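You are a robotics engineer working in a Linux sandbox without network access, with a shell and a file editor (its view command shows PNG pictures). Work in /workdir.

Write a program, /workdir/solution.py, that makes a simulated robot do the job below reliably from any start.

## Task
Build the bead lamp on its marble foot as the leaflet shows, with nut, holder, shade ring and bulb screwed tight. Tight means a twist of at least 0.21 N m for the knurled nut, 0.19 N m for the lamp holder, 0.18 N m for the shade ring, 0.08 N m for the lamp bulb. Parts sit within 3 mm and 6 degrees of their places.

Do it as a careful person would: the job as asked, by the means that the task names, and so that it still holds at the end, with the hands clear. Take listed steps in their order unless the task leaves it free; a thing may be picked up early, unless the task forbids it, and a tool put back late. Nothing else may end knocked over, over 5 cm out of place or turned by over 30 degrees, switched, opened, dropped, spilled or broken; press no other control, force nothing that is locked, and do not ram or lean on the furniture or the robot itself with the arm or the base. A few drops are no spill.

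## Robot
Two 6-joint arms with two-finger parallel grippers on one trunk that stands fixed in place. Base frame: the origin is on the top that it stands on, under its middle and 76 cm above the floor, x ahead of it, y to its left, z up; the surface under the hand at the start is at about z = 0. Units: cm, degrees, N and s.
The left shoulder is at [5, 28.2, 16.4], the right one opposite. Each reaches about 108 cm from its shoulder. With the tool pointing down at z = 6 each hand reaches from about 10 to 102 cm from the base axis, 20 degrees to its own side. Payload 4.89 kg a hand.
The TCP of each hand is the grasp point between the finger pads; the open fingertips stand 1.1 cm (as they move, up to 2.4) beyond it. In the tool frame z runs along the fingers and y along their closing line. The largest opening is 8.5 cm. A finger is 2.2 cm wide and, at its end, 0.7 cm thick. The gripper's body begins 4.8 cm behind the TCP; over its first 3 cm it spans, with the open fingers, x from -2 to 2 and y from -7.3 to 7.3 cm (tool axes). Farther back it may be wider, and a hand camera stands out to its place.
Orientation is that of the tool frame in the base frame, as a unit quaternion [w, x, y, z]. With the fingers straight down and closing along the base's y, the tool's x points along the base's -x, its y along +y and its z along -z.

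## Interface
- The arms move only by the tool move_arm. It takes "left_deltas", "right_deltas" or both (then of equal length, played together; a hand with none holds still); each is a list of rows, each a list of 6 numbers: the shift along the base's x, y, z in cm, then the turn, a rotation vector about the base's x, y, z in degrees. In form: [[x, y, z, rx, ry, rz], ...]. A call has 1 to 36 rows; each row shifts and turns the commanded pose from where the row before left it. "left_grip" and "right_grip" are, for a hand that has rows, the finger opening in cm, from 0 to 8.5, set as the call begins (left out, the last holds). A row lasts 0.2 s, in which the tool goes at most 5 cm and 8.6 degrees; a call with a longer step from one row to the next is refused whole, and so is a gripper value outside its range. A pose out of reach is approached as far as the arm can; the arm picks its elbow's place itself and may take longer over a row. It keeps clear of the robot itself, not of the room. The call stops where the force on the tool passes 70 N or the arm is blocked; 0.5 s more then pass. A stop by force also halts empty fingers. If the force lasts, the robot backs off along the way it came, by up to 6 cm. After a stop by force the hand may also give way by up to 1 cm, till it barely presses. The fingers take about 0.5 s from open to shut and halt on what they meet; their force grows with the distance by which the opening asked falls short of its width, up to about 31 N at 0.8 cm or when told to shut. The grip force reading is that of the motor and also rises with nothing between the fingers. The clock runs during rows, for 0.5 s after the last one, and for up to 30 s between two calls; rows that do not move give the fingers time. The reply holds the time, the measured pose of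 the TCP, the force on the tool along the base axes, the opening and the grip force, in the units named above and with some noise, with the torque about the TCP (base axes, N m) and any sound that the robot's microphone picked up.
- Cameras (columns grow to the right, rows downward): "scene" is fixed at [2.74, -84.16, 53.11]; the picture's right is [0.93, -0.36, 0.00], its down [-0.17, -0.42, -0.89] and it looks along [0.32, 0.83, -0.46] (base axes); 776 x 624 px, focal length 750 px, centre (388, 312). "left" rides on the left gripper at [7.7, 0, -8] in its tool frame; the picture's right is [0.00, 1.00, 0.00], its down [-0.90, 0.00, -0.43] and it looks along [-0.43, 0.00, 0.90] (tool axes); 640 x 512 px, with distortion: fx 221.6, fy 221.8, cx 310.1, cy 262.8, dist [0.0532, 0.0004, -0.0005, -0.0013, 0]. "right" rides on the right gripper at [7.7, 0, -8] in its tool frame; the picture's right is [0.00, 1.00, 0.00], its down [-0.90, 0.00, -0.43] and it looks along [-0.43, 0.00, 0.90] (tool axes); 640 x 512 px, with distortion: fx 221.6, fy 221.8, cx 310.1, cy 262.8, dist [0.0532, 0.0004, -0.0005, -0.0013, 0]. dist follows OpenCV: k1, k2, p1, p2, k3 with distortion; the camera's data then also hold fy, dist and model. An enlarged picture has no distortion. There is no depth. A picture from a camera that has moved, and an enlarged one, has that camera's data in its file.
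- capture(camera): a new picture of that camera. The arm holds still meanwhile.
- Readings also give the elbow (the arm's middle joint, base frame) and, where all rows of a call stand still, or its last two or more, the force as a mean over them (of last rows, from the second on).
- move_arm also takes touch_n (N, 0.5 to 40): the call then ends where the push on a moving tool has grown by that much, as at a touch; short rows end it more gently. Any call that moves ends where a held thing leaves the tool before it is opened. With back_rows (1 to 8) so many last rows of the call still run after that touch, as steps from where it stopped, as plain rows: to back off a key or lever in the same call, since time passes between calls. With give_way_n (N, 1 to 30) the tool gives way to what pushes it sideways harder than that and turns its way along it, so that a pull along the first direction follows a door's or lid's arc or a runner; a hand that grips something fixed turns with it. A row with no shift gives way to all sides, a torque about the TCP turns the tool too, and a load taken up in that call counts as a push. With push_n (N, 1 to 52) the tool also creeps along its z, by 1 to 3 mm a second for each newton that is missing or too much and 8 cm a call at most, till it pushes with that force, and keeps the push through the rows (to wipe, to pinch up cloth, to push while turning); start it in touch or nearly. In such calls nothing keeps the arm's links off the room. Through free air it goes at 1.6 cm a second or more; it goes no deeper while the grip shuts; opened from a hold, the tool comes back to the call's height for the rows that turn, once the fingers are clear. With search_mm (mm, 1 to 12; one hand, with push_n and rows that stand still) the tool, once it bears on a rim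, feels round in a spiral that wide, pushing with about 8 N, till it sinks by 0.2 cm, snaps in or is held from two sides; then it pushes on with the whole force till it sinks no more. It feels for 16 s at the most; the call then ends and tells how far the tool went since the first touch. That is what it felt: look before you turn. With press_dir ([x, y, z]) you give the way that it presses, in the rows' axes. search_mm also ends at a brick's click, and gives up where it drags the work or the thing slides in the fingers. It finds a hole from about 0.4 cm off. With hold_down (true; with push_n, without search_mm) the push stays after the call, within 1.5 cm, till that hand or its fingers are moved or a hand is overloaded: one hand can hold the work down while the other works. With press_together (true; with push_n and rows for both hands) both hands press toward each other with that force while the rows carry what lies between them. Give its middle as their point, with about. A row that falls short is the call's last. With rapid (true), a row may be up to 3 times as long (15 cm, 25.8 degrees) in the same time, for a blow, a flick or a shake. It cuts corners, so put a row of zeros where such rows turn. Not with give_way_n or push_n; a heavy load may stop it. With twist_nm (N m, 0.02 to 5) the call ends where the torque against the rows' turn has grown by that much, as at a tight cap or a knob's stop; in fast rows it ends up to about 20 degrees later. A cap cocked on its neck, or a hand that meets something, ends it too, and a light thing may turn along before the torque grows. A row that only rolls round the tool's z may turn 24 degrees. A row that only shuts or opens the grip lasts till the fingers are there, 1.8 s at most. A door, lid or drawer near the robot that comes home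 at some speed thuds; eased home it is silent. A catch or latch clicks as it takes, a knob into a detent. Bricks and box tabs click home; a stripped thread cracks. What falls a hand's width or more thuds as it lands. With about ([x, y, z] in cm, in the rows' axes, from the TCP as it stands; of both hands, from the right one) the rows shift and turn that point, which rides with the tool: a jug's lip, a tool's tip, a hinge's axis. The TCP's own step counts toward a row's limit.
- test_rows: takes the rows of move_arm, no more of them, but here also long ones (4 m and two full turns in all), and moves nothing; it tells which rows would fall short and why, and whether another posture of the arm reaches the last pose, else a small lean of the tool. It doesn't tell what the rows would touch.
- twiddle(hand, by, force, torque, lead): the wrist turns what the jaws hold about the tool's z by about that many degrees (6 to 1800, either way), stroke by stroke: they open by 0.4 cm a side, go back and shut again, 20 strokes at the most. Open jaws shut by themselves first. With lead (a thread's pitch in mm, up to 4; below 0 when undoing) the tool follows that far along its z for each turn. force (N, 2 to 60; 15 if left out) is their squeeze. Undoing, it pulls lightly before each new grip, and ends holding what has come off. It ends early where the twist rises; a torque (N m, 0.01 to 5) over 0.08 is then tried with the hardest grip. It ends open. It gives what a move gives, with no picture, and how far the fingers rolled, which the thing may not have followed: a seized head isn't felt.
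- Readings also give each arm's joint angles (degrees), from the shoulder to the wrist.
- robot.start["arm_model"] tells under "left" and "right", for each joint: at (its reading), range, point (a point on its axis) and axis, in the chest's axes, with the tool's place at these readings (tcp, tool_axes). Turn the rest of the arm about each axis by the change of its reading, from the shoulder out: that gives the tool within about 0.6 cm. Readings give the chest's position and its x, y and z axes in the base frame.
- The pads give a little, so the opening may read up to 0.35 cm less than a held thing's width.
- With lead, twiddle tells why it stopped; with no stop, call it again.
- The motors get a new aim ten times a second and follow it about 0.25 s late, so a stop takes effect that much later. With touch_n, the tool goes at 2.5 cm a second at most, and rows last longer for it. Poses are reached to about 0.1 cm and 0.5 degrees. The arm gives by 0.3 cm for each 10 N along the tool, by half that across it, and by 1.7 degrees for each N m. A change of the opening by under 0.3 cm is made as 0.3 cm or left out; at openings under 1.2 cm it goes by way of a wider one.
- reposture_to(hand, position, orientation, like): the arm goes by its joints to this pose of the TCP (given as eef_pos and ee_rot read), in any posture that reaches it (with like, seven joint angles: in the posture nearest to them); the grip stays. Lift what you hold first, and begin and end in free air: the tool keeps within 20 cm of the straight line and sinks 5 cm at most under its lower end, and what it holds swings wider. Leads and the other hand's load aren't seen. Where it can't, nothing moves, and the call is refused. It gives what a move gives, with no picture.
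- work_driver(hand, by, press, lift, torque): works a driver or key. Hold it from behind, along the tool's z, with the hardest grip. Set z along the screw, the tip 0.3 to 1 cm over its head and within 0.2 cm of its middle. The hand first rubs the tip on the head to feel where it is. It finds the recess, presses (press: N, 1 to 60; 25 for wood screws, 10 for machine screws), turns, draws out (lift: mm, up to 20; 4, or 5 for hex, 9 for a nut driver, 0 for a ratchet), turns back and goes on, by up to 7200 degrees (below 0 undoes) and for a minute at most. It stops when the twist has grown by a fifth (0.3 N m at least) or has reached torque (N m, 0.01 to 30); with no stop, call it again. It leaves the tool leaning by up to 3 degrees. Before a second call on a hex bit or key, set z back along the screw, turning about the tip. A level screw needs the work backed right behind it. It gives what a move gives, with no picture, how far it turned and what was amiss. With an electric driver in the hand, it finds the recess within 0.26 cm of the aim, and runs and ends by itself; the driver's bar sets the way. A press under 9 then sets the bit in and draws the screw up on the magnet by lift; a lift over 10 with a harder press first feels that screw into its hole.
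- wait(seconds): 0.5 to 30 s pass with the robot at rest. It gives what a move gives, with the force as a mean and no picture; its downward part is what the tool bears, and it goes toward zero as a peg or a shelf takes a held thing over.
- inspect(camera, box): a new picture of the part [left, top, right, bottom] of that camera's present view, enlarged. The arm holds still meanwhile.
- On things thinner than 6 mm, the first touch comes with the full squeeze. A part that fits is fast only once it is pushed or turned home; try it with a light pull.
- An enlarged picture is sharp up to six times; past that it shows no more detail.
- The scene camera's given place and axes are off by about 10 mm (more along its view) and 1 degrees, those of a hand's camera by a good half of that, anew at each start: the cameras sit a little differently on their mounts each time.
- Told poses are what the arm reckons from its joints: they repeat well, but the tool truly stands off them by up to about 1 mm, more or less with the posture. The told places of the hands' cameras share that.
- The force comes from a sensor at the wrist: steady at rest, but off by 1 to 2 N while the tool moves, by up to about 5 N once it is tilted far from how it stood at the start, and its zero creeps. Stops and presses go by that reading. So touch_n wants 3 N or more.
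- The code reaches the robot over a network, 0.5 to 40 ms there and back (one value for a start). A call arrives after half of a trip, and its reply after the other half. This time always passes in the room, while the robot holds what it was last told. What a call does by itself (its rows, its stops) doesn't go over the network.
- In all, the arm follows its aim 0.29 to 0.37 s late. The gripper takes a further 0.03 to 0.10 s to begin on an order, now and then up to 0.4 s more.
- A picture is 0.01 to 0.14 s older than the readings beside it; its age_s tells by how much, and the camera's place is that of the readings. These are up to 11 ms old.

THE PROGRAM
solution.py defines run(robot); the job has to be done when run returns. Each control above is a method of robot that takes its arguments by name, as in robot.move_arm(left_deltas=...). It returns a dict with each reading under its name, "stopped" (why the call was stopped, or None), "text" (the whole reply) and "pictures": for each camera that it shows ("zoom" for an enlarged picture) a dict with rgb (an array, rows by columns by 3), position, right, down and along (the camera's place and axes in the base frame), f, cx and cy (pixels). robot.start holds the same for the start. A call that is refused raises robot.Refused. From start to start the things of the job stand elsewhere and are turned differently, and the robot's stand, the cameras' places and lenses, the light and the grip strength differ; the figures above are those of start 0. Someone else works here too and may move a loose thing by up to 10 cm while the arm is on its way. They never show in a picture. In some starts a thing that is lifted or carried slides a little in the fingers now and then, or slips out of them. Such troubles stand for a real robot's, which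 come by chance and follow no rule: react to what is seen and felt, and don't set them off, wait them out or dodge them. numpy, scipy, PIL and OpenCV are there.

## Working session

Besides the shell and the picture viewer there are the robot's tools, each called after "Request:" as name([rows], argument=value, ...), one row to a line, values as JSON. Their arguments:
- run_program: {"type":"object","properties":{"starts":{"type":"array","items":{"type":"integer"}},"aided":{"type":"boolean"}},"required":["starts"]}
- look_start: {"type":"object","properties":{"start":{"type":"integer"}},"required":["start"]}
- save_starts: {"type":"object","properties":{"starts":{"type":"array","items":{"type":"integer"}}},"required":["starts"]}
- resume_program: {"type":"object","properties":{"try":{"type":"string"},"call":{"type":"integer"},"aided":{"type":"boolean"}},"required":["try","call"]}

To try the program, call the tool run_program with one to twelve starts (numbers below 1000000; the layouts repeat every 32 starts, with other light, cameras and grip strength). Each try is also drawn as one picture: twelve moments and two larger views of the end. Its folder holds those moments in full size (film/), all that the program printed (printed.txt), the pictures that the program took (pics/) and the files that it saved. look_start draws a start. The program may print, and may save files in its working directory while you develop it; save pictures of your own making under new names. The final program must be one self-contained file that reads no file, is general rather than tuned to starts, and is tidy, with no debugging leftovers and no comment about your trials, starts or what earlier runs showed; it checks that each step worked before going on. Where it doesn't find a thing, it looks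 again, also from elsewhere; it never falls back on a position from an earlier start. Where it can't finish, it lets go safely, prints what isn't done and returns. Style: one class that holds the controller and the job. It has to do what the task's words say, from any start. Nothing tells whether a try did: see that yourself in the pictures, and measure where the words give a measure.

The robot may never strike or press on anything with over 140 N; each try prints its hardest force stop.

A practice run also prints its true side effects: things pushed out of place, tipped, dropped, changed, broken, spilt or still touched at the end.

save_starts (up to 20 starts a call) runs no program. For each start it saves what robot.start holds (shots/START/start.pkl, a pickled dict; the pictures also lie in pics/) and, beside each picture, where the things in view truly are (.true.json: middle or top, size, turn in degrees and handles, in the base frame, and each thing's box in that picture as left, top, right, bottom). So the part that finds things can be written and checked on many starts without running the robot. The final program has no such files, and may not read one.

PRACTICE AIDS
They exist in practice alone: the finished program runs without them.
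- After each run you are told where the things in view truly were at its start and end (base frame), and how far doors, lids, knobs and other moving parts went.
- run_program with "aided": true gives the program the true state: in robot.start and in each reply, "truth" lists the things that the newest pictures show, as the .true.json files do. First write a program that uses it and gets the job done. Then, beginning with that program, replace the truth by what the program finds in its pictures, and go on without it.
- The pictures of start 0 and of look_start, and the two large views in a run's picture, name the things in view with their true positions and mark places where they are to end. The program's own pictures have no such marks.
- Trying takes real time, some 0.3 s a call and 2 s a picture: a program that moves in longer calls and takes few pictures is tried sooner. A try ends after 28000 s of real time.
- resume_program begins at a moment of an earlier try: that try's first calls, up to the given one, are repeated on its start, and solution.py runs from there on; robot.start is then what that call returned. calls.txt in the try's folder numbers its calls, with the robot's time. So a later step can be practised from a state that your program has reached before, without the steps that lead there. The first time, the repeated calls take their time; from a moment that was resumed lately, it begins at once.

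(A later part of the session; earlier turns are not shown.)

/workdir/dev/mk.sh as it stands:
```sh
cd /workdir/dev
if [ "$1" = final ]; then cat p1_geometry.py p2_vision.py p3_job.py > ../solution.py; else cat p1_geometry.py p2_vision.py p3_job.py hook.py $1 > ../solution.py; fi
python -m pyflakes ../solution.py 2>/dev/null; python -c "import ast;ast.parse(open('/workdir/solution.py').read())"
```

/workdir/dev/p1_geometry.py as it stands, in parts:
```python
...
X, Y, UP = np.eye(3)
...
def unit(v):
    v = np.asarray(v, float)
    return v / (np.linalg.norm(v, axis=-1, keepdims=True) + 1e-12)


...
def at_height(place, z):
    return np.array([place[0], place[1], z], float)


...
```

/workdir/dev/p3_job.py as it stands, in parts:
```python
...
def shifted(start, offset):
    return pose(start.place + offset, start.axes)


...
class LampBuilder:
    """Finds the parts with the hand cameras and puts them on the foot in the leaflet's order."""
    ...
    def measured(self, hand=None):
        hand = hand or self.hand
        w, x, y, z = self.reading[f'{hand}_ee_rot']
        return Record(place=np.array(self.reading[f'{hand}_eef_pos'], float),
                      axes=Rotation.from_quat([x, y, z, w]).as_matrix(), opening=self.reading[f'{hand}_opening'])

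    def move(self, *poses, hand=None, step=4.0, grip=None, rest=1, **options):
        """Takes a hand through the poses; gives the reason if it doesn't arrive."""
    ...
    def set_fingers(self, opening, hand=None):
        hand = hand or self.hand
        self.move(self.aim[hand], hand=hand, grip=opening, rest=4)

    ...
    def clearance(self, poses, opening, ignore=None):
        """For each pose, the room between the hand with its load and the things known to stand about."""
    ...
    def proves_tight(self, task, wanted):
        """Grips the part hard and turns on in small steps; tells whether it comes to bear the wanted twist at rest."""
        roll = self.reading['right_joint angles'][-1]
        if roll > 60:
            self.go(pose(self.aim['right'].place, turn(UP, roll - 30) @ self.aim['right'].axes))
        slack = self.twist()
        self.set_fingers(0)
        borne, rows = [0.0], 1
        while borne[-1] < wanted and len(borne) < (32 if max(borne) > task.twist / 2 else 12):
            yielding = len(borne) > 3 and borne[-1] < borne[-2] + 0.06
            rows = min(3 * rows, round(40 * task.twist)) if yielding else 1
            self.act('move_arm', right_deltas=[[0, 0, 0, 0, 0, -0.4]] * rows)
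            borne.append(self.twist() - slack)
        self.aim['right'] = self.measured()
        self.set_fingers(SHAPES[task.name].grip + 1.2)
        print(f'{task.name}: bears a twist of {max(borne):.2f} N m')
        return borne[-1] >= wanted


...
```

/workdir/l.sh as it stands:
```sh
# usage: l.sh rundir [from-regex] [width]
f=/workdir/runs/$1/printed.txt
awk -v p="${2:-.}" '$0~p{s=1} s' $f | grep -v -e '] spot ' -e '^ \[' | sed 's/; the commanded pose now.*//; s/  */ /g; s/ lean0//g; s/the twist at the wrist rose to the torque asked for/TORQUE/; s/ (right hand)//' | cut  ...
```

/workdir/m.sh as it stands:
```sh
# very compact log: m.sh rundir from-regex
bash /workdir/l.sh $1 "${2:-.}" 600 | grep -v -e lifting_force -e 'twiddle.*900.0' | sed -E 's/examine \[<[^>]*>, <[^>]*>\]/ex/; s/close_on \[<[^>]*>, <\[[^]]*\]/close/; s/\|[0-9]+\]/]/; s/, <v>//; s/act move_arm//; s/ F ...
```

```bash
cd /workdir; cat > /tmp/a.py <<'E'
import re,glob,collections,numpy as np
for f in sorted(glob.glob('runs/03[012]*/printed.txt')):
    Y=[];Z=[];side='right';last=None
    for l in open(f,errors='ignore'):
        m=re.search(r'close_on .*-> True (\w+) o[\d.]+ <([a-z ]+) \[(.*?)\]',l)
        if m: side=m[1]; last=np.array(m[3].split(),float)
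        m=re.search(r'sight_load \[\w*\] -> <([a-z ]+) \[(.*?)\] t([\d.]+) s([\d.]+)>\s+TRUE d\[(.*?)\] t(\d+)',l)
        if m and side=='right' and m[1] not in('dish','bulb'):
            c=np.array(m[2].split(),float); Y.append(c[:2]-[last[0],0])
    print(f[5:17],np.median(Y,axis=0).round(2),end=' | ')
E
python /tmp/a.py
```

```text
030_start121 [ 0.04 -0.02] | 030_start64/ [0.01 0.  ] | 030_start66/ [0. 0.] | 030_start72/ [ 0.02 -0.07] | 030_start76/ [ 0.01 -0.03] | 030_start77/ [ 0.   -0.09] | 030_start78/ [-0.04  0.  ] | 030_start88/ [ 0.07 -0.02] | 031_start132 [-0.02 -0.11] | 031_start135 [0.05 0.05] | 031_start139 [ 0.02 -0.04] | 031_start143 [-0.03 -0.04] | 031_start145 [0.02 0.02] | 031_start146 [-0.01  0.06] | 031_start148 [-0.03  0.01] | 031_start149 [0.06 0.01] | 031_start150 [ 0.01 -0.06] | 031_start151 [-0.   -0.04] | 031_start154 [ 0.05 -0.01] | 031_start155 [ 0.02 -0.04] | 032_start151 [-0.04 -0.09] | 032_start161 [-0.03  0.06] | 032_start163 [-0.    0.02] | 032_start165 [-0.07  0.01] | 032_start169 [ 0.04 -0.08] | 032_start170 [0.02 0.  ] | 032_start175 [-0.01  0.05] | 032_start176 [ 0.03 -0.1 ] | 032_start179 [ 0.05 -0.02] | 032_start182 [-0.03  0.04] | 032_start188 [0.02 0.02] | 032_start190 [0.02 0.16] | 
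```

```bash
cd /workdir/dev; cat > sliptest.py <<'E'

# dev: let parts fall from the lifting height now and then, to exercise the recovery
import random as _random
_lift=LampBuilder.lift; _dropped=set()
def _lift2(self,thing,grasp):
    r=_lift(self,thing,grasp); key=len(self.to_do)
    if r and key not in _dropped:
        _dropped.add(key)
        if _random.random()<{'spacer':.5,'nut':.6,'holder':.5,'bulb':.6,'ring':.4}.get(thing.name,.25):
            p=self.aim[self.hand]; goal=shifted(p,_random.uniform(0,2.5)*UP+_random.uniform(0,3)*unit(at_height(self.lamp[0].centre-p.place,0)))
            if self.clearance([goal],self.measured().opening)[0]>0.5: self.move(goal)
            self.set_fingers(self.measured().opening+(0.6 if thing.name!='bulb' else 0.9)); self.set_fingers(0)
            print('INJECTED drop of',thing.name,self.measured().place)
            raise RuntimeError('injected')
    return r
LampBuilder.lift=_lift2
E
bash mk.sh sliptest.py; sed -n 412,452p p3_job.py
```

```text
        for thing in self.lamp:
            thing.centre[:2] = place[:2]

    def survey(self, wanted=None):
        """Brings the list of loose parts up to date; looks from more places while a needed one is in doubt."""
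        names = [task.name for task in LEAFLET[len(self.lamp) - 1:]]
        pool = [part(thing.name, thing.centre, thing.axis, min(thing.score, SEEN)) for thing in self.loose]
        here = np.clip(self.aim[self.hand].place[:2] + (6, 0), (24, -36), (44, 32))
        for places in SURVEYS:
            views = self.overview(places + [here] if wanted and places is SURVEYS[0] else places)
            for thing in self.loose:
                again = refine(thing, views, (0.3, 0.2, 0.15), self.lamp, (1, 1, 0.3, 0.5))
                pool.append(part(thing.name, thing.centre, thing.axis, again.score))
            missing = self.assign(pool, names)
            pool += [thing for name in missing for thing in candidates(name, self.overheads, self.lamp, name == wanted)]
            missing = self.assign(pool, names)
            if not missing or wanted and wanted not in missing:
                break
        if any(thing.name == 'bulb' and lies(thing) for thing in self.loose):
            self.assign(pool + candidates('bulb stand', self.overheads, self.lamp), names + ['bulb stand'])
        if wanted and not any(thing.name == wanted for thing in self.loose):
            raise RuntimeError(f'the {wanted} is not to be seen')

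    def assign(self, pool, names):
        """Takes the likeliest finds for the loose parts, one to a place; gives the names that stay in doubt."""
        def merit(thing):
            far_out = np.clip([apart(thing.centre, self.lamp[0].centre) - 36, 2 * (thing.centre[0] - 48)], 0, 7).sum()
            refuted = sum(apart(thing.centre, other.centre) < 1.5 for other in self.unconfirmed
                          if other.name == thing.name)
            return thing.score - 0.02 * far_out - 0.08 * refuted - 0.1 * (lies(thing) and thing.name != 'bulb')

        self.loose, open_names = [], list(names)
        for thing in sorted(pool, key=merit, reverse=True):
            taken = any(apart(thing.centre, other.centre) < max(thing.shape.radius, other.shape.radius)
                        for other in self.loose + self.lamp[:1])
            if thing.name in open_names and merit(thing) > 0.7 * SEEN and not taken:
                open_names.remove(thing.name)
                self.loose.append(thing)
        return {*open_names, *(thing.name for thing in self.loose if merit(thing) <= SEEN)}

    def spot(self, guess, view, others, reach=2.0):
```

Request:
run_program(starts=[169,198,221,223,192,196,205,209,212,216], aided=true)

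```text
start 169: the program ran to its end; ended at 1559 s after 1239 calls; force stops 0; side effects: none; picture: runs/033_start169/film.png
truly, at the start (base frame, cm): lamp collar middle [35.7, -13.8, 1.4], turned -94.0 degrees; oak bead middle [22.4, -23.1, 2.1], turned -94.0 degrees; lamp spacer middle [26.1, 10.1, 0.9], turned -103.0 degrees; teal bead middle [21.5, 4.8, 1.9], turned -94.0 degrees; lamp spacer middle [17.3, -3.0, 1.1], turned -27.0 degrees; red bead middle [22.7, 22.9, 1.7], turned -94.0 degrees; shade dish middle [21.7, -33.1, 1.4], turned -94.0 degrees; opal shade middle [31.2, -39.6, 4.4], turned 175.0 degrees; shade lid middle [34.8, -23.0, 2.2], turned -94.0 degrees; knurled nut middle [23.1, 29.1, 1.3], turned -94.0 degrees; lamp holder middle [17.6, 16.1, 2.1], turned 128.0 degrees; shade ring middle [19.4, -13.4, 1.6], turned 141.0 degrees; lamp bulb middle [28.0, -14.0, 3.6], turned -94.0 degrees; teapot lid middle [58.9, 21.4, 12.9], turned 106.0 degrees; teapot middle [59.0, 21.1, 5.9], turned 106.0 degrees; lid middle [65.8, 1.6, 10.7], turned 86.0 degrees
truly, at the end (base frame, cm): lamp collar middle [31.1, -3.7, 2.3], turned -138.0 degrees; oak bead middle [31.1, -3.7, 4.2], turned -130.0 degrees; lamp spacer middle [31.1, -3.7, 9.0], turned -125.0 degrees; teal bead middle [31.1, -3.6, 7.5], turned -155.0 degrees; lamp spacer middle [31.1, -3.7, 5.9], turned -12.0 degrees; red bead middle [31.1, -3.7, 10.3], turned -143.0 degrees; shade dish middle [31.1, -3.7, 14.3], turned 36.0 degrees; opal shade middle [31.1, -3.7, 17.6], turned 84.0 degrees; shade lid middle [31.1, -3.6, 21.9], turned -64.0 degrees; knurled nut middle [31.1, -3.7, 11.7], turned -23.0 degrees; lamp holder middle [31.1, -3.7, 14.1], turned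 -140.0 degrees
truly, parts that move: kettle lid turns from 0 (shut) to 82 (open) degrees: -0 at the start, -0 to -0 on the way, -0 at the end
ue right o1.57 <lid [-0.05  0.    2.47] t0.1 s0.58>
[1534|6041] sight_load [False] -> <lid [ 0.03 -0.06  2.47] t0.1 s0.62>  TRUE d[-0.18 -0.02 -0.04] t0
[1534|6044] spot [<shade [30.97 -3.72 17.6 ] t0.0 s0.00>] -> <shade [30.96 -3.7  17.6 ] t0.0 s0.79> 
[1534|6044] sight_guide [lid] -> True [30.96 -3.7 ] TRUE d[-0.14  0.    0.  ] t0
[1542|6064]   act move_arm right [31.01, -3.64, 24.41] F [-0.1, 0.0, 0.5] Mz -0.03 o 1.57 stopped in row 16 (right hand): touch; the commanded pose now lies on the row's line, as far along as the tool got
[1542|6066] sight_load [] -> <lid [ 0.02 -0.07  2.47] t0.1 s0.61>  TRUE d[-0.12 -0.09  0.04] t0
[1542|6066] slip_on [lid] -> True 20.59
[1548|6083] spot [<lid [30.96 -3.7  21.9 ] t0.0 s0.00>] -> <lid [31.   -3.67 21.9 ] t0.0 s0.57> 
[1550|6090] spot [<lid [30.96 -3.7  21.9 ] t0.0 s0.00>] -> <lid [31.   -3.62 21.9 ] t0.0 s0.66> 
[1550|6090] in_place [lid] -> True <lid [30.99 -3.64 21.93] t0.5 s0.60> TRUE d[-0.11 -0.04  0.03] t0
lid: done
cpu 105.968164466

start 198: the program ran to its end; ended at 1650 s after 1195 calls; force stops 0; side effects: none; picture: runs/033_start198/film.png
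truly, at the start (base frame, cm): lamp collar middle [36.9, -12.2, 1.4], turned -91.0 degrees; oak bead middle [24.1, -22.3, 2.1], turned -91.0 degrees; lamp spacer middle [26.9, 22.8, 0.5], turned 165.0 degrees; teal bead middle [25.7, 8.0, 1.7], turned 162.0 degrees; lamp spacer middle [21.6, -1.0, 1.3], turned -91.0 degrees; red bead middle [24.7, 16.1, 1.7], turned 132.0 degrees; shade dish middle [24.0, -32.3, 1.4], turned -91.0 degrees; opal shade middle [38.9, -33.7, 4.5], turned -163.0 degrees; shade lid middle [36.5, -21.4, 2.2], turned -91.0 degrees; knurled nut middle [24.8, 29.4, 1.3], turned -53.0 degrees; lamp holder middle [17.3, 18.6, 2.1], turned -23.0 degrees; shade ring middle [21.9, -14.3, 1.6], turned -91.0 degrees; lamp bulb middle [29.2, -12.8, 3.6], turned -91.0 degrees; teapot lid middle [58.1, 24.3, 12.9], turned 109.0 degrees; lid middle [66.1, 4.9, 10.7], turned 89.0 degrees; sugar bowl lid middle [51.0, 4.0, 7.6], turned 89.0 degrees
truly, at the end (base frame, cm): lamp collar middle [32.0, -2.4, 2.3], turned -58.0 degrees; oak bead middle [32.0, -2.4, 4.2], turned -153.0 degrees; teal bead middle [32.0, -2.4, 7.5], turned -50.0 degrees; shade dish middle [32.0, -2.4, 14.3], turned 172.0 degrees; opal shade middle [32.0, -2.4, 17.6], turned -163.0 degrees; shade lid middle [32.0, -2.4, 21.9], turned -45.0 degrees
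truly, parts that move: kettle lid turns from 0 (shut) to 82 (open) degrees: -0 at the start, -0 to -0 on the way, -0 at the end
-0.1  -0.  ] t0
[1618|6219] slip_on [lid] -> False 21.03
[1624|6243] sight_load [True] -> <lid [-0.02 -0.03  2.96] t1.0 s0.58>  TRUE d[ 0.01 -0.04  0.  ] t0
[1624|6246] spot [<shade [31.98 -2.39 17.6 ] t0.0 s0.00>] -> <shade [31.99 -2.39 17.6 ] t0.0 s0.76> 
[1624|6246] sight_guide [lid] -> True [31.99 -2.39] TRUE d[-0.01 -0.09  0.  ] t0
[1633|6266]   act move_arm right [32.03, -2.37, 24.89] F [0.2, 0.1, 0.9] Mz -0.01 o 1.52 stopped in row 16 (right hand): touch; the commanded pose now lies on the row's line, as far along as the tool got
[1633|6268] sight_load [] -> <lid [ 0.02 -0.07  2.96] t1.0 s0.57>  TRUE d[ 0.06 -0.03  0.03] t0
[1633|6268] slip_on [lid] -> True 20.58
[1639|6283] spot [<lid [31.99 -2.39 21.9 ] t0.0 s0.00>] -> <lid [32.05 -2.41 21.9 ] t0.0 s0.55> 
[1641|6288] spot [<lid [31.99 -2.39 21.9 ] t0.0 s0.00>] -> <lid [32.07 -2.41 21.9 ] t0.0 s0.62> 
[1641|6288] in_place [lid] -> True <lid [32.05 -2.38 21.94] t0.4 s0.58> TRUE d[0.05 0.02 0.04] t0
lid: done
cpu 134.929356284

start 221: the program ran to its end; ended at 1477 s after 864 calls; force stops 0; side effects: none; picture: runs/033_start221/film.png
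truly, at the start (base frame, cm): lamp collar middle [40.7, -11.2, 1.4], turned -84.0 degrees; oak bead middle [27.2, -22.1, 2.1], turned -5.0 degrees; lamp spacer middle [23.0, 10.9, 1.3], turned -84.0 degrees; teal bead middle [23.6, 4.8, 1.9], turned -84.0 degrees; lamp spacer middle [24.3, -1.7, 1.3], turned -84.0 degrees; red bead middle [26.6, 23.5, 1.2], turned -80.0 degrees; shade dish middle [30.1, -32.6, 1.4], turned -84.0 degrees; opal shade middle [44.7, -33.8, 4.5], turned -11.0 degrees; shade lid middle [41.3, -20.4, 2.2], turned -84.0 degrees; knurled nut middle [23.8, 28.6, 1.3], turned 134.0 degrees; lamp holder middle [24.4, 16.0, 2.4], turned -22.0 degrees; shade ring middle [26.0, -14.9, 1.6], turned -84.0 degrees; lamp bulb middle [33.1, -12.7, 3.6], turned -84.0 degrees; teapot lid middle [57.8, 27.3, 12.9], turned 116.0 degrees; sugar bowl lid middle [53.0, 6.4, 7.6], turned 96.0 degrees; lid middle [67.8, 8.9, 10.7], turned 96.0 degrees
truly, at the end (base frame, cm): lamp collar middle [34.7, -2.0, 2.3], turned -137.0 degrees; oak bead middle [34.7, -2.0, 4.2], turned 17.0 degrees; lamp spacer middle [34.7, -2.0, 9.0], turned -40.0 degrees; teal bead middle [34.7, -1.9, 7.5], turned -156.0 degrees; lamp spacer middle [34.7, -2.0, 5.9], turned -138.0 degrees; red bead middle [34.7, -2.0, 10.3], turned -79.0 degrees; shade dish middle [34.7, -2.0, 14.3], turned -5.0 degrees; opal shade middle [34.7, -2.0, 17.6], turned -12.0 degrees; shade lid middle [34.7, -2.0, 21.9], turned -159.0 degrees; knurled nut middle [34.7, -2.0, 11.7], turned -141.0 degrees
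truly, parts that move: kettle lid turns from 0 (shut) to 82 (open) degrees: -0 at the start, -0 to -0 on the way, -0 at the end
4.54] yaw75 lean0>] -> [<lid [ 41.38 -20.41   2.15] t0.0 s0.57>, <v>]  TRUE d[ 0.08 -0.01 -0.05] t0
[1446|5869] close_on [<lid [ 41.38 -20.41   2.15] t0.0 s0.57>, <[ 41.38 -20.41   4.67] yaw75 lean0>] -> True right o1.6 <lid [-0.01  0.    2.5 ] t0.4 s0.57>
[1453|5890] sight_load [False] -> <lid [-0.03  0.01  2.5 ] t0.4 s0.60>  TRUE d[ 0.06 -0.04 -0.08] t0
[1453|5894] spot [<shade [34.75 -2.06 17.6 ] t0.0 s0.00>] -> <shade [34.75 -2.03 17.6 ] t0.0 s0.79> 
[1453|5894] sight_guide [lid] -> True [34.75 -2.03] TRUE d[ 0.05 -0.03  0.  ] t0
[1461|5918] sight_load [] -> <lid [-0.04 -0.03  2.5 ] t0.4 s0.58>  TRUE d[ 0.1  -0.04  0.01] t0
[1461|5918] slip_on [lid] -> True 20.56
[1467|5940] spot [<lid [34.75 -2.03 21.9 ] t0.0 s0.00>] -> <lid [34.75 -2.04 21.9 ] t0.0 s0.62> 
[1469|5947] spot [<lid [34.75 -2.03 21.9 ] t0.0 s0.00>] -> <lid [34.81 -2.03 21.9 ] t0.0 s0.64> 
[1469|5947] in_place [lid] -> True <lid [34.79 -2.02 21.9 ] t0.1 s0.61> TRUE d[ 0.09 -0.02 -0.  ] t0
lid: done
cpu 114.484786514

start 223: the program ran to its end; ended at 2306 s after 2269 calls; force stops 0; side effects: milk jug was pushed out of place; picture: runs/033_start223/film.png
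truly, at the start (base frame, cm): lamp collar middle [41.7, -12.8, 1.1], turned 83.0 degrees; oak bead middle [24.5, -27.0, 2.1], turned -89.0 degrees; lamp spacer middle [18.0, 6.8, 1.3], turned -166.0 degrees; teal bead middle [24.0, 4.7, 1.9], turned 61.0 degrees; lamp spacer middle [20.8, -8.9, 0.9], turned -62.0 degrees; red bead middle [16.9, 18.4, 1.4], turned 14.0 degrees; shade dish middle [24.7, -37.0, 1.4], turned -89.0 degrees; opal shade middle [37.1, -37.0, 4.5], turned -89.0 degrees; shade lid middle [36.9, -25.8, 2.2], turned -89.0 degrees; knurled nut middle [25.2, 25.4, 1.0], turned -59.0 degrees; lamp holder middle [16.4, 12.0, 2.1], turned -119.0 degrees; shade ring middle [22.1, -19.0, 1.6], turned -89.0 degrees; lamp bulb middle [29.3, -17.4, 3.6], turned -89.0 degrees; leaflet middle [59.8, -29.3, 13.3], turned -88.0 degrees; sugar bowl lid middle [50.7, 0.0, 7.6], turned 91.0 degrees; lid middle [65.7, 1.3, 10.7], turned 91.0 degrees
truly, at the end (base frame, cm): lamp collar middle [31.7, -6.9, 2.3], turned 160.0 degrees; oak bead middle [31.7, -6.9, 4.2], turned -52.0 degrees; lamp spacer middle [31.7, -6.9, 9.0], turned -127.0 degrees; teal bead middle [31.7, -6.9, 7.5], turned -23.0 degrees; shade dish middle [31.7, -6.9, 14.3], turned -139.0 degrees; opal shade middle [37.1, -37.0, 4.5], turned -89.0 degrees; shade lid middle [36.9, -25.8, 2.2], turned -89.0 degrees; knurled nut middle [31.7, -6.9, 11.7], turned -7.0 degrees; lamp holder middle [31.7, -6.9, 14.1], turned 151.0 degrees; shade ring middle [31.7, -6.9, 14.7], turned 3.0 degrees; lamp bulb middle [32.5, -13.3, 1.8], turned -149.0 degrees
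truly, parts that move: kettle lid turns from 0 (shut) to 82 (open) degrees: -0 at the start, -0 to -0 on the way, -0 at the end
22.67   3.47] yaw90 lean0>] -> [<bulb [ 50.77 -20.4    2.58] t68.0 s0.30>, <v>]  TRUE d[18.27 -7.1   0.78] t68
[2000|6469]   act move_arm left [51.03, -18.25, 7.13] F [0.2, 0.2, -0.3] Mz 0.0 o 3.0 stopped in row 4 (left hand): touch; the commanded pose now lies on the row's line, as far along as the tool got
[2000|6469] close_on [<bulb [ 50.77 -20.4    2.58] t68.0 s0.30>, <[ 51.02 -18.28   3.75] yaw-97 lean0>] -> False left o3.0 None
Setback: the bulb is not to be seen
Setback: the bulb is not to be seen
[2190|6889] survey [bulb] -> None shade(37,-37 t1 s0.77) bulb stand(29,-17 t1 s0.74) lid(37,-26 t1 s0.61) bulb(46,34 t71 s0.43)
[2214|6941] examine [<bulb [45.93 34.07  2.13] t71.2 s0.40>, <[47.61 32.68  3.41] yaw141 lean0>] -> [None, <v>] 
The bulb is not where it was.
[2269|7363] survey [bulb] -> None shade(37,-37 t1 s0.77) bulb stand(29,-17 t1 s0.74) lid(37,-26 t1 s0.61) bulb(36,-41 t76 s0.29)
Stopped: neither hand can get to the bulb. Not done: bulb, shade, lid.
cpu 411.405758331

start 192: the program ran to its end; ended at 1486 s after 966 calls; force stops 0; side effects: none; picture: runs/033_start192/film.png
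truly, at the start (base frame, cm): lamp collar middle [44.2, -12.1, 1.3], turned -10.0 degrees; oak bead middle [25.6, -20.9, 2.1], turned -94.0 degrees; lamp spacer middle [24.2, 13.1, 1.3], turned -91.0 degrees; teal bead middle [24.1, 6.9, 1.9], turned -91.0 degrees; lamp spacer middle [23.9, 0.4, 1.3], turned -91.0 degrees; red bead middle [30.1, 30.0, 0.9], turned 158.0 degrees; shade dish middle [23.1, -30.4, 1.4], turned 114.0 degrees; opal shade middle [40.3, -33.9, 4.5], turned -92.0 degrees; shade lid middle [38.0, -20.7, 2.2], turned -94.0 degrees; knurled nut middle [24.6, 31.3, 1.3], turned -91.0 degrees; lamp holder middle [21.7, 18.6, 2.4], turned 159.0 degrees; shade ring middle [23.9, -12.7, 1.6], turned -94.0 degrees; lamp bulb middle [31.3, -11.7, 3.6], turned -94.0 degrees; leaflet middle [58.5, -27.7, 13.3], turned -96.0 degrees; teapot lid middle [62.4, 23.5, 12.9], turned 106.0 degrees; teapot middle [62.5, 23.2, 5.9], turned 106.0 degrees
truly, at the end (base frame, cm): lamp collar middle [34.6, -1.5, 2.3], turned -17.0 degrees; oak bead middle [34.6, -1.5, 4.2], turned -130.0 degrees; teal bead middle [34.6, -1.5, 7.5], turned -130.0 degrees; red bead middle [34.6, -1.5, 10.3], turned 147.0 degrees; shade dish middle [34.6, -1.4, 14.3], turned 126.0 degrees; opal shade middle [34.6, -1.5, 17.6], turned -92.0 degrees; shade lid middle [34.6, -1.5, 21.9], turned -94.0 degrees; lamp bulb middle [34.6, -1.5, 16.6], turned -117.0 degrees
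truly, parts that move: kettle lid turns from 0 (shut) to 82 (open) degrees: -0 at the start, -0 to -0 on the way, -0 at the end
-20.75   4.77] yaw-0 lean0>] -> [<lid [ 38.04 -20.71   2.15] t0.0 s0.55>, <v>]  TRUE d[ 0.04 -0.01 -0.05] t0
[1455|5948] close_on [<lid [ 38.04 -20.71   2.15] t0.0 s0.55>, <[ 38.04 -20.71   4.67] yaw-0 lean0>] -> True right o1.6 <lid [0.01 0.   2.53] t0.1 s0.55>
[1461|5967] sight_load [False] -> <lid [-0.02  0.04  2.53] t0.1 s0.59>  TRUE d[ 0.07 -0.02  0.02] t0
[1461|5971] spot [<shade [34.61 -1.44 17.6 ] t0.0 s0.00>] -> <shade [34.6  -1.44 17.6 ] t0.0 s0.75> 
[1461|5971] sight_guide [lid] -> True [34.6  -1.44] TRUE d[0.   0.06 0.  ] t0
[1469|5993] sight_load [] -> <lid [-0.06  0.04  2.53] t0.1 s0.54>  TRUE d[0.06 0.06 0.02] t0
[1469|5993] slip_on [lid] -> True 20.57
[1475|6013] spot [<lid [34.6  -1.44 21.9 ] t0.0 s0.00>] -> <lid [34.65 -1.45 21.9 ] t0.0 s0.53> 
[1478|6020] spot [<lid [34.6  -1.44 21.9 ] t0.0 s0.00>] -> <lid [34.61 -1.4  21.9 ] t0.0 s0.60> 
[1478|6020] in_place [lid] -> True <lid [34.6  -1.43 21.96] t0.4 s0.58> TRUE d[-0.    0.07  0.06] t0
lid: done
cpu 115.499657958

start 196: the program ran to its end; ended at 1740 s after 1752 calls; force stops 0; side effects: none; picture: runs/033_start196/film.png
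truly, at the start (base frame, cm): lamp collar middle [42.2, -13.9, 1.3], turned 96.0 degrees; oak bead middle [21.2, -24.0, 2.1], turned 147.0 degrees; lamp spacer middle [17.5, 10.8, 0.9], turned 169.0 degrees; teal bead middle [17.5, 3.3, 1.7], turned 119.0 degrees; lamp spacer middle [20.0, -5.3, 1.3], turned -4.0 degrees; red bead middle [26.2, 21.0, 1.3], turned -86.0 degrees; shade dish middle [24.0, -34.7, 1.4], turned -90.0 degrees; opal shade middle [34.6, -35.3, 4.5], turned 171.0 degrees; shade lid middle [36.5, -23.8, 2.2], turned -90.0 degrees; knurled nut middle [19.9, 26.7, 1.3], turned -145.0 degrees; lamp holder middle [19.8, 18.6, 2.4], turned -47.0 degrees; shade ring middle [21.9, -16.7, 1.6], turned -90.0 degrees; lamp bulb middle [29.2, -15.3, 3.6], turned -90.0 degrees; lid middle [66.0, 2.4, 10.7], turned 90.0 degrees; leaflet middle [57.5, -25.8, 13.3], turned -91.0 degrees; tea tin middle [66.0, 2.4, 5.7], turned 90.0 degrees
truly, at the end (base frame, cm): lamp collar middle [32.0, -4.9, 2.3], turned 101.0 degrees; oak bead middle [32.0, -5.0, 4.2], turned 106.0 degrees; teal bead middle [32.0, -5.0, 7.5], turned 84.0 degrees; shade dish middle [32.0, -5.0, 14.3], turned -157.0 degrees; opal shade middle [32.0, -4.9, 17.6], turned 172.0 degrees; shade lid middle [32.0, -4.9, 21.9], turned -75.0 degrees
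truly, parts that move: kettle lid turns from 0 (shut) to 82 (open) degrees: -0 at the start, -0 to -0 on the way, -0 at the end
59] yaw-15 lean0>] -> [<lid [ 36.45 -23.93   2.15] t0.0 s0.55>, <v>]  TRUE d[ 0.05 -0.03 -0.05] t0
[1709|7076] close_on [<lid [ 36.45 -23.93   2.15] t0.0 s0.55>, <[ 36.45 -23.93   4.67] yaw-15 lean0>] -> True right o1.6 <lid [-0.02  0.    2.55] t0.0 s0.55>
[1716|7092] sight_load [False] -> <lid [ 0.04 -0.13  2.55] t0.0 s0.60>  TRUE d[-0.01 -0.11 -0.03] t0
[1716|7095] spot [<shade [31.97 -5.   17.6 ] t0.0 s0.00>] -> <shade [31.97 -5.   17.6 ] t0.0 s0.77> 
[1716|7095] sight_guide [lid] -> True [31.97 -5.  ] TRUE d[-0.03 -0.1   0.  ] t0
[1724|7118] sight_load [] -> <lid [ 0.09 -0.14  2.55] t0.0 s0.58>  TRUE d[-0.04 -0.1   0.04] t0
[1724|7118] slip_on [lid] -> True 20.59
[1730|7138] spot [<lid [31.97 -5.   21.9 ] t0.0 s0.00>] -> <lid [32.03 -4.91 21.9 ] t0.0 s0.55> 
[1732|7144] spot [<lid [31.97 -5.   21.9 ] t0.0 s0.00>] -> <lid [32.04 -4.89 21.9 ] t0.0 s0.62> 
[1732|7144] in_place [lid] -> True <lid [32.03 -4.9  21.93] t0.2 s0.58> TRUE d[ 0.03 -0.    0.03] t0
lid: done
cpu 118.712174873

start 205: the program ran to its end; ended at 965 s after 4590 calls; force stops 0; side effects: none; picture: runs/033_start205/film.png
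truly, at the start (base frame, cm): lamp collar middle [35.0, -15.9, 1.4], turned -90.0 degrees; oak bead middle [22.3, -26.1, 2.1], turned -90.0 degrees; lamp spacer middle [24.1, 7.8, 0.9], turned -154.0 degrees; teal bead middle [17.8, 2.3, 1.9], turned 139.0 degrees; lamp spacer middle [19.6, -4.8, 1.3], turned -90.0 degrees; red bead middle [15.7, 26.0, 1.5], turned 107.0 degrees; shade dish middle [22.3, -36.1, 1.4], turned -90.0 degrees; opal shade middle [34.2, -38.3, 4.5], turned 145.0 degrees; shade lid middle [34.7, -25.1, 2.2], turned -90.0 degrees; knurled nut middle [23.6, 26.2, 1.1], turned 101.0 degrees; lamp holder middle [19.7, 13.7, 2.4], turned -90.0 degrees; shade ring middle [20.0, -18.1, 1.6], turned -90.0 degrees; lamp bulb middle [27.3, -16.6, 3.6], turned -90.0 degrees; lid middle [64.0, 1.4, 10.7], turned 90.0 degrees; leaflet middle [54.2, -27.0, 13.3], turned -92.0 degrees; teapot lid middle [55.9, 20.7, 12.9], turned 110.0 degrees
truly, at the end (base frame, cm): lamp collar middle [30.0, -6.1, 2.4], turned -135.0 degrees; oak bead middle [30.1, -6.1, 4.2], turned -134.0 degrees; teal bead middle [30.0, -6.1, 7.5], turned -128.0 degrees; lamp spacer middle [30.0, -6.1, 9.1], turned -109.0 degrees; red bead middle [16.1, 35.1, 0.9], turned 93.0 degrees; shade dish middle [22.3, -36.1, 1.4], turned -90.0 degrees; opal shade middle [34.2, -38.3, 4.5], turned 145.0 degrees; shade lid middle [34.7, -25.1, 2.2], turned -90.0 degrees; knurled nut middle [23.6, 26.3, 1.1], turned 101.0 degrees; lamp holder middle [19.7, 13.7, 2.4], turned -90.0 degrees; shade ring middle [20.0, -18.1, 1.6], turned -90.0 degrees; lamp bulb middle [27.3, -16.6, 3.6], turned -90.0 degrees
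truly, parts that move: kettle lid turns from 0 (shut) to 82 (open) degrees: -0 at the start, -0 to -0 on the way, -0 at the end
: injected
[540|1106] survey [red bead] -> None ring(20,-18 t1 s0.79) bulb(27,-17 t4 s0.77) shade(34,-38 t0 s0.69) dish(22,-36 t8 s0.63) holder(20,14 t1 s0.57) lid(35,-25 t2 s0.57) nut(24,26 t10 s0.51) red bead(16,35 t2 s0.56)
Setback: neither hand can get to the red bead
[633|1506] survey [red bead] -> None ring(20,-18 t1 s0.78) shade(34,-38 t0 s0.73) dish(22,-36 t8 s0.62) holder(20,14 t1 s0.60) lid(35,-25 t2 s0.60) nut(24,26 t10 s0.58) bulb(27,-17 t4 s0.48) red bead(16,35 t2 s0.58)
Setback: neither hand can get to the red bead
[731|1837] survey [red bead] -> None ring(20,-18 t1 s0.79) shade(34,-38 t0 s0.72) dish(22,-36 t8 s0.63) lid(35,-25 t2 s0.60) holder(20,14 t1 s0.59) nut(24,26 t10 s0.58) bulb(27,-17 t4 s0.44) red bead(16,35 t1 s0.58)
Setback: neither hand can get to the red bead
Setback: the red bead is not to be seen
Setback: the red bead is not to be seen
Stopped: the red bead is not to be seen. Not done: red bead, nut, holder, dish, ring, bulb, shade, lid.
cpu 219.451396708

start 209: the program ran to its end; ended at 1514 s after 942 calls; force stops 0; side effects: none; picture: runs/033_start209/film.png
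truly, at the start (base frame, cm): lamp collar middle [45.1, -10.7, 1.4], turned 9.0 degrees; oak bead middle [29.8, -21.5, 2.1], turned -83.0 degrees; lamp spacer middle [20.7, 10.8, 1.3], turned 29.0 degrees; teal bead middle [26.7, 10.8, 1.9], turned -34.0 degrees; lamp spacer middle [24.7, -0.6, 1.3], turned -83.0 degrees; red bead middle [21.8, 23.9, 1.7], turned -83.0 degrees; shade dish middle [31.0, -31.4, 1.4], turned -83.0 degrees; opal shade middle [41.9, -33.6, 4.5], turned 6.0 degrees; shade lid middle [42.7, -21.5, 2.2], turned 74.0 degrees; knurled nut middle [19.0, 28.7, 1.3], turned 23.0 degrees; lamp holder middle [22.5, 17.8, 2.4], turned -83.0 degrees; shade ring middle [25.2, -13.5, 1.6], turned -27.0 degrees; lamp bulb middle [33.7, -11.5, 3.6], turned -83.0 degrees; teapot lid middle [57.8, 28.9, 12.9], turned 117.0 degrees; lid middle [68.1, 10.7, 10.7], turned 97.0 degrees; sugar bowl lid middle [53.3, 7.9, 7.6], turned 97.0 degrees
truly, at the end (base frame, cm): lamp collar middle [35.1, -0.8, 2.3], turned 12.0 degrees; oak bead middle [35.1, -0.7, 4.2], turned -136.0 degrees; lamp spacer middle [35.2, -0.7, 9.0], turned 29.0 degrees; teal bead middle [35.1, -0.7, 7.5], turned -41.0 degrees; lamp spacer middle [35.1, -0.7, 5.9], turned -112.0 degrees; red bead middle [35.2, -0.7, 10.3], turned -169.0 degrees; shade dish middle [35.1, -0.7, 14.3], turned -29.0 degrees; opal shade middle [35.1, -0.7, 17.6], turned 7.0 degrees; shade lid middle [35.1, -0.7, 21.9], turned 77.0 degrees; knurled nut middle [35.1, -0.7, 11.7], turned 137.0 degrees; lamp bulb middle [35.1, -0.7, 16.6], turned -37.0 degrees
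truly, parts that move: kettle lid turns from 0 (shut) to 82 (open) degrees: -0 at the start, -0 to -0 on the way, -0 at the end
e right o1.61 <lid [-0.01  0.    2.48] t0.1 s0.56>
[1489|5892] sight_load [False] -> <lid [-0.02 -0.08  2.48] t0.1 s0.60>  TRUE d[ 0.05 -0.02  0.03] t0
[1489|5896] spot [<shade [35.15 -0.74 17.6 ] t0.0 s0.00>] -> <shade [35.17 -0.76 17.6 ] t0.0 s0.79> 
[1489|5896] sight_guide [lid] -> True [35.17 -0.76] TRUE d[ 0.07 -0.06  0.  ] t0
[1497|5919]   act move_arm right [35.16, -0.69, 24.56] F [-0.1, -0.2, 1.1] Mz -0.02 o 1.57 stopped in row 16 (right hand): touch; the commanded pose now lies on the row's line, as far along as the tool got
[1497|5921] sight_load [] -> <lid [-0.04 -0.06  2.64] t0.7 s0.58>  TRUE d[ 0.1  -0.05  0.02] t0
[1497|5921] slip_on [lid] -> True 20.73
[1503|5941] spot [<lid [35.17 -0.76 21.9 ] t0.0 s0.00>] -> <lid [35.18 -0.71 21.9 ] t0.0 s0.61> 
[1505|5947] spot [<lid [35.17 -0.76 21.9 ] t0.0 s0.00>] -> <lid [35.17 -0.69 21.9 ] t0.0 s0.63> 
[1505|5948] in_place [lid] -> True <lid [35.17 -0.71 21.93] t0.4 s0.62> TRUE d[ 0.07 -0.01  0.03] t0
lid: done
cpu 129.489973623

start 212: the program ran to its end; ended at 1859 s after 1815 calls; force stops 0; side effects: none; picture: runs/033_start212/film.png
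truly, at the start (base frame, cm): lamp collar middle [37.1, -19.0, 1.4], turned -84.0 degrees; oak bead middle [25.4, -30.4, 2.1], turned -84.0 degrees; lamp spacer middle [22.8, 6.5, 1.1], turned -3.0 degrees; teal bead middle [24.0, 1.4, 1.6], turned -158.0 degrees; lamp spacer middle [16.0, -4.5, 0.9], turned 26.0 degrees; red bead middle [18.2, 15.1, 1.7], turned -84.0 degrees; shade dish middle [26.4, -40.4, 1.4], turned -84.0 degrees; opal shade middle [38.8, -39.3, 4.5], turned -84.0 degrees; shade lid middle [37.7, -28.2, 2.2], turned -84.0 degrees; knurled nut middle [17.6, 21.3, 1.3], turned -84.0 degrees; lamp holder middle [16.3, 9.1, 2.4], turned -93.0 degrees; shade ring middle [23.8, -21.1, 1.6], turned -123.0 degrees; lamp bulb middle [29.5, -20.5, 3.6], turned -84.0 degrees; leaflet middle [59.9, -27.9, 13.3], turned -83.0 degrees; lid middle [64.2, 1.0, 10.7], turned 96.0 degrees; teapot lid middle [54.2, 19.5, 12.9], turned 116.0 degrees
truly, at the end (base frame, cm): lamp collar middle [31.0, -9.8, 2.3], turned 140.0 degrees; oak bead middle [31.0, -9.7, 4.2], turned -56.0 degrees; lamp spacer middle [31.0, -9.8, 9.0], turned 58.0 degrees; teal bead middle [31.0, -9.8, 7.5], turned 158.0 degrees; lamp spacer middle [31.0, -9.8, 5.9], turned 20.0 degrees; red bead middle [31.0, -9.8, 10.3], turned -168.0 degrees; shade dish middle [31.0, -9.8, 14.3], turned -132.0 degrees; opal shade middle [31.0, -9.8, 17.6], turned -84.0 degrees; shade lid middle [31.0, -9.7, 21.9], turned -82.0 degrees; knurled nut middle [31.0, -9.8, 11.7], turned -59.0 degrees; lamp holder middle [31.0, -9.8, 14.1], turned -7.0 degrees
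truly, parts that move: kettle lid turns from 0 (shut) to 82 (open) degrees: -0 at the start, -0 to -0 on the way, -0 at the end
-0 lean0>] -> True right o1.56 <lid [0.06 0.   2.53] t0.2 s0.60>
[1833|7033] sight_load [False] -> <lid [0.03 0.01 2.53] t0.2 s0.64>  TRUE d[ 0.04 -0.04 -0.04] t0
[1833|7037] spot [<shade [30.99 -9.77 17.6 ] t0.0 s0.00>] -> <shade [31.02 -9.75 17.6 ] t0.0 s0.80> 
[1833|7037] sight_guide [lid] -> True [31.02 -9.75] TRUE d[0.02 0.05 0.  ] t0
[1842|7060]   act move_arm right [31.07, -9.71, 24.44] F [-0.7, -0.4, 0.8] Mz 0.0 o 1.56 stopped in row 16 (right hand): touch; the commanded pose now lies on the row's line, as far along as the tool got
[1842|7062] sight_load [] -> <lid [0.01 0.04 2.53] t0.2 s0.61>  TRUE d[0.05 0.03 0.01] t0
[1842|7062] slip_on [lid] -> True 20.56
[1848|7081] spot [<lid [31.02 -9.75 21.9 ] t0.0 s0.00>] -> <lid [31.03 -9.67 21.9 ] t0.0 s0.64> 
[1851|7087] spot [<lid [31.02 -9.75 21.9 ] t0.0 s0.00>] -> <lid [31.01 -9.65 21.9 ] t0.0 s0.65> 
[1851|7087] in_place [lid] -> True <lid [31.04 -9.63 21.85] t0.3 s0.64> TRUE d[ 0.04  0.07 -0.05] t0
lid: done
cpu 184.522776624

start 216: the program ran to its end; ended at 1521 s after 919 calls; force stops 0; side effects: none; picture: runs/033_start216/film.png
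truly, at the start (base frame, cm): lamp collar middle [38.5, -8.8, 1.4], turned -83.0 degrees; oak bead middle [27.1, -20.4, 2.1], turned -83.0 degrees; lamp spacer middle [22.9, 14.9, 1.3], turned -140.0 degrees; teal bead middle [20.1, 6.5, 1.9], turned -27.0 degrees; lamp spacer middle [22.2, -2.6, 1.3], turned 5.0 degrees; red bead middle [22.7, 23.0, 1.4], turned 175.0 degrees; shade dish middle [28.3, -30.3, 1.4], turned -83.0 degrees; opal shade middle [40.7, -29.0, 4.5], turned -83.0 degrees; shade lid middle [42.1, -18.0, 2.2], turned -90.0 degrees; shade ring middle [23.9, -12.7, 1.6], turned -83.0 degrees; lamp bulb middle [30.9, -10.4, 3.6], turned -83.0 degrees; teapot lid middle [54.8, 30.1, 12.9], turned 117.0 degrees; lid middle [65.2, 11.9, 10.7], turned 97.0 degrees; sugar bowl lid middle [50.4, 9.1, 7.6], turned 97.0 degrees; teapot middle [55.0, 29.8, 5.9], turned 117.0 degrees; leaflet middle [59.2, -18.4, 13.3], turned -81.0 degrees
truly, at the end (base frame, cm): lamp collar middle [32.3, 0.4, 2.3], turned -141.0 degrees; oak bead middle [32.3, 0.4, 4.2], turned -139.0 degrees; lamp spacer middle [32.2, 0.4, 5.9], turned -179.0 degrees; teal bead middle [32.3, 0.4, 7.5], turned -72.0 degrees; lamp spacer middle [32.3, 0.4, 9.0], turned -21.0 degrees; red bead middle [32.3, 0.4, 10.3], turned 166.0 degrees; shade dish middle [32.3, 0.4, 14.3], turned -135.0 degrees; opal shade middle [32.3, 0.4, 17.6], turned -81.0 degrees; shade lid middle [32.4, 0.4, 21.9], turned -90.0 degrees; knurled nut middle [32.3, 0.4, 11.7], turned -155.0 degrees; lamp holder middle [32.3, 0.4, 14.1], turned -52.0 degrees
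truly, parts that move: kettle lid turns from 0 (shut) to 82 (open) degrees: -0 at the start, -0 to -0 on the way, -0 at the end
93   4.71] yaw-0 lean0>] -> [<lid [ 42.08 -17.95   2.15] t0.0 s0.57>, <v>]  TRUE d[-0.02  0.05 -0.05] t0
[1488|6438] close_on [<lid [ 42.08 -17.95   2.15] t0.0 s0.57>, <[ 42.08 -17.95   4.67] yaw-0 lean0>] -> True right o1.59 <lid [0.01 0.   2.55] t0.2 s0.57>
[1495|6458] sight_load [False] -> <lid [0.03 0.01 2.55] t0.2 s0.61>  TRUE d[-0.02 -0.   -0.02] t1
[1495|6461] spot [<shade [32.23  0.36 17.6 ] t0.0 s0.00>] -> <shade [32.25  0.41 17.6 ] t0.0 s0.77> 
[1495|6461] sight_guide [lid] -> True [32.25  0.41] TRUE d[-0.05  0.01  0.  ] t0
[1503|6486] sight_load [] -> <lid [-0.    0.    2.55] t0.2 s0.56>  TRUE d[-0.06  0.04  0.01] t0
[1503|6486] slip_on [lid] -> True 20.56
[1510|6508] spot [<lid [32.25  0.41 21.9 ] t0.0 s0.00>] -> <lid [32.32  0.44 21.9 ] t0.0 s0.59> 
[1512|6514] spot [<lid [32.25  0.41 21.9 ] t0.0 s0.00>] -> <lid [32.33  0.43 21.9 ] t0.0 s0.64> 
[1512|6514] in_place [lid] -> True <lid [32.35  0.46 21.83] t0.6 s0.61> TRUE d[-0.05  0.06 -0.07] t0
lid: done
cpu 104.432903208
```

```bash
cd /workdir; for r in runs/033_*; do echo "== $r"; grep -a -E "Setback|not where|left the tool|thud|crack|bears|INJECTED" $r/printed.txt | grep -a -v "Setback: injected" | sed -E 's/^(-?[0-9.]+ )+//; s/.*(thud|left the tool).*/\1/' | cut -c1-100 | tr '\n' ';' | sed 's/: bears a twist of//g; s/ N m//g; s/INJECTED drop of/DROP/g; s/ is not where it was.//g' | sed -E 's/\[[^]]*\]//g'; echo; done; bash m.sh 033_start223 'ring: done' 200 | head -50
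```

```text
== runs/033_start169
DROP spacer ;The spacer;DROP teal bead ;DROP spacer ;nut 0.29;holder 0.29;ring 0.36;bulb 0.12;
== runs/033_start192
DROP teal bead ;nut 0.28;DROP holder ;holder 0.30;ring 0.26;DROP bulb ;bulb 0.12;DROP shade ;
== runs/033_start196
DROP oak bead ;thud;left the tool;DROP nut ;nut 0.26;nut 0.28;holder 0.27;ring 0.26;DROP bulb ;bulb 0.45;
== runs/033_start198
DROP collar ;The oak bead;DROP spacer ;DROP teal bead ;DROP spacer ;DROP red bead ;nut 0.32;holder 0.28;DROP ring ;ring 0.26;bulb 0.13;
== runs/033_start205
DROP spacer ;DROP teal bead ;DROP spacer ;DROP red bead ;Setback: neither hand can get to the red bead;Setback: neither hand can get to the red bead;Setback: neither hand can get to the red bead;Setback: the red bead is not to be seen;Setback: the red bead is not to be seen;
== runs/033_start209
DROP spacer ;DROP spacer ;DROP nut ;nut 0.28;holder 0.27;DROP ring ;ring 0.27;DROP bulb ;bulb 0.13;DROP shade ;
== runs/033_start212
DROP collar ;DROP spacer ;The spacer;DROP spacer ;DROP red bead ;DROP nut ;nut 0.30;DROP holder ;holder 0.38;ring 0.39;DROP bulb ;bulb 0.13;DROP lid ;
== runs/033_start216
DROP teal bead ;nut 0.30;DROP holder ;holder 0.25;ring 0.26;bulb 0.14;DROP shade ;
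== runs/033_start221
DROP spacer ;DROP spacer ;nut 0.30;holder 0.26;ring 0.25;DROP bulb ;bulb 0.13;DROP shade ;
== runs/033_start223
DROP collar ;DROP spacer ;DROP nut ;nut 0.29;DROP holder ;holder 0.28;DROP dish ;ring 0.27;DROP bulb ;Setback: neither hand can get to the bulb;Setback: neither hand can get to the bulb;The bulb;Setback: neither hand can get to the bulb;Setback: the bulb is not to be seen;Setback: the bulb is not to be seen;The bulb;
ring: done
[1550] ex -> [<bulb [ 29.39 -17.39 3.6 ] t0.0 s0.81>] d[ 0.09 0.01 -0. ] t0
[1558] close yaw90>] -> True right o3.05 <bulb [0.03 0. 2.09] t0.1 s0.81>
INJECTED drop of bulb [ 29.8 -15.63 9.65]
Setback: injected
[1630] survey bulb(32,-13 t77 s0.42)
Setback: neither hand can get to the bulb
[1709] survey bulb(32,-13 t75 s0.47)
Setback: neither hand can get to the bulb
[1795] survey bulb(50,-11 t68 s0.40)
[1817] ex -> [None] 
The bulb is not where it was.
[1870] survey bulb(34,-12 t87 s0.34)
[1894] ex -> [<bulb [ 32.37 -13.27 1.79] t70.0 s0.47>] d[-0.13 0.03 -0.01] t68
Setback: neither hand can get to the bulb
[1965] survey bulb(51,-20 t79 s0.40)
[1988] ex -> [<bulb [ 50.77 -20.4 2.58] t68.0 s0.30>] d[18.27 -7.1 0.78] t68
[2000]  left [51.03, -18.25, 7.13] (left hand): touch
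[2000] close yaw-97>] -> False left o3.0 None
Setback: the bulb is not to be seen
Setback: the bulb is not to be seen
[2190] survey bulb(46,34 t71 s0.43)
[2214] ex -> [None] 
The bulb is not where it was.
[2269] survey bulb(36,-41 t76 s0.29)
Stopped: neither hand can get to the bulb. Not done: bulb, shade, lid.
cpu 411.405758331 
```

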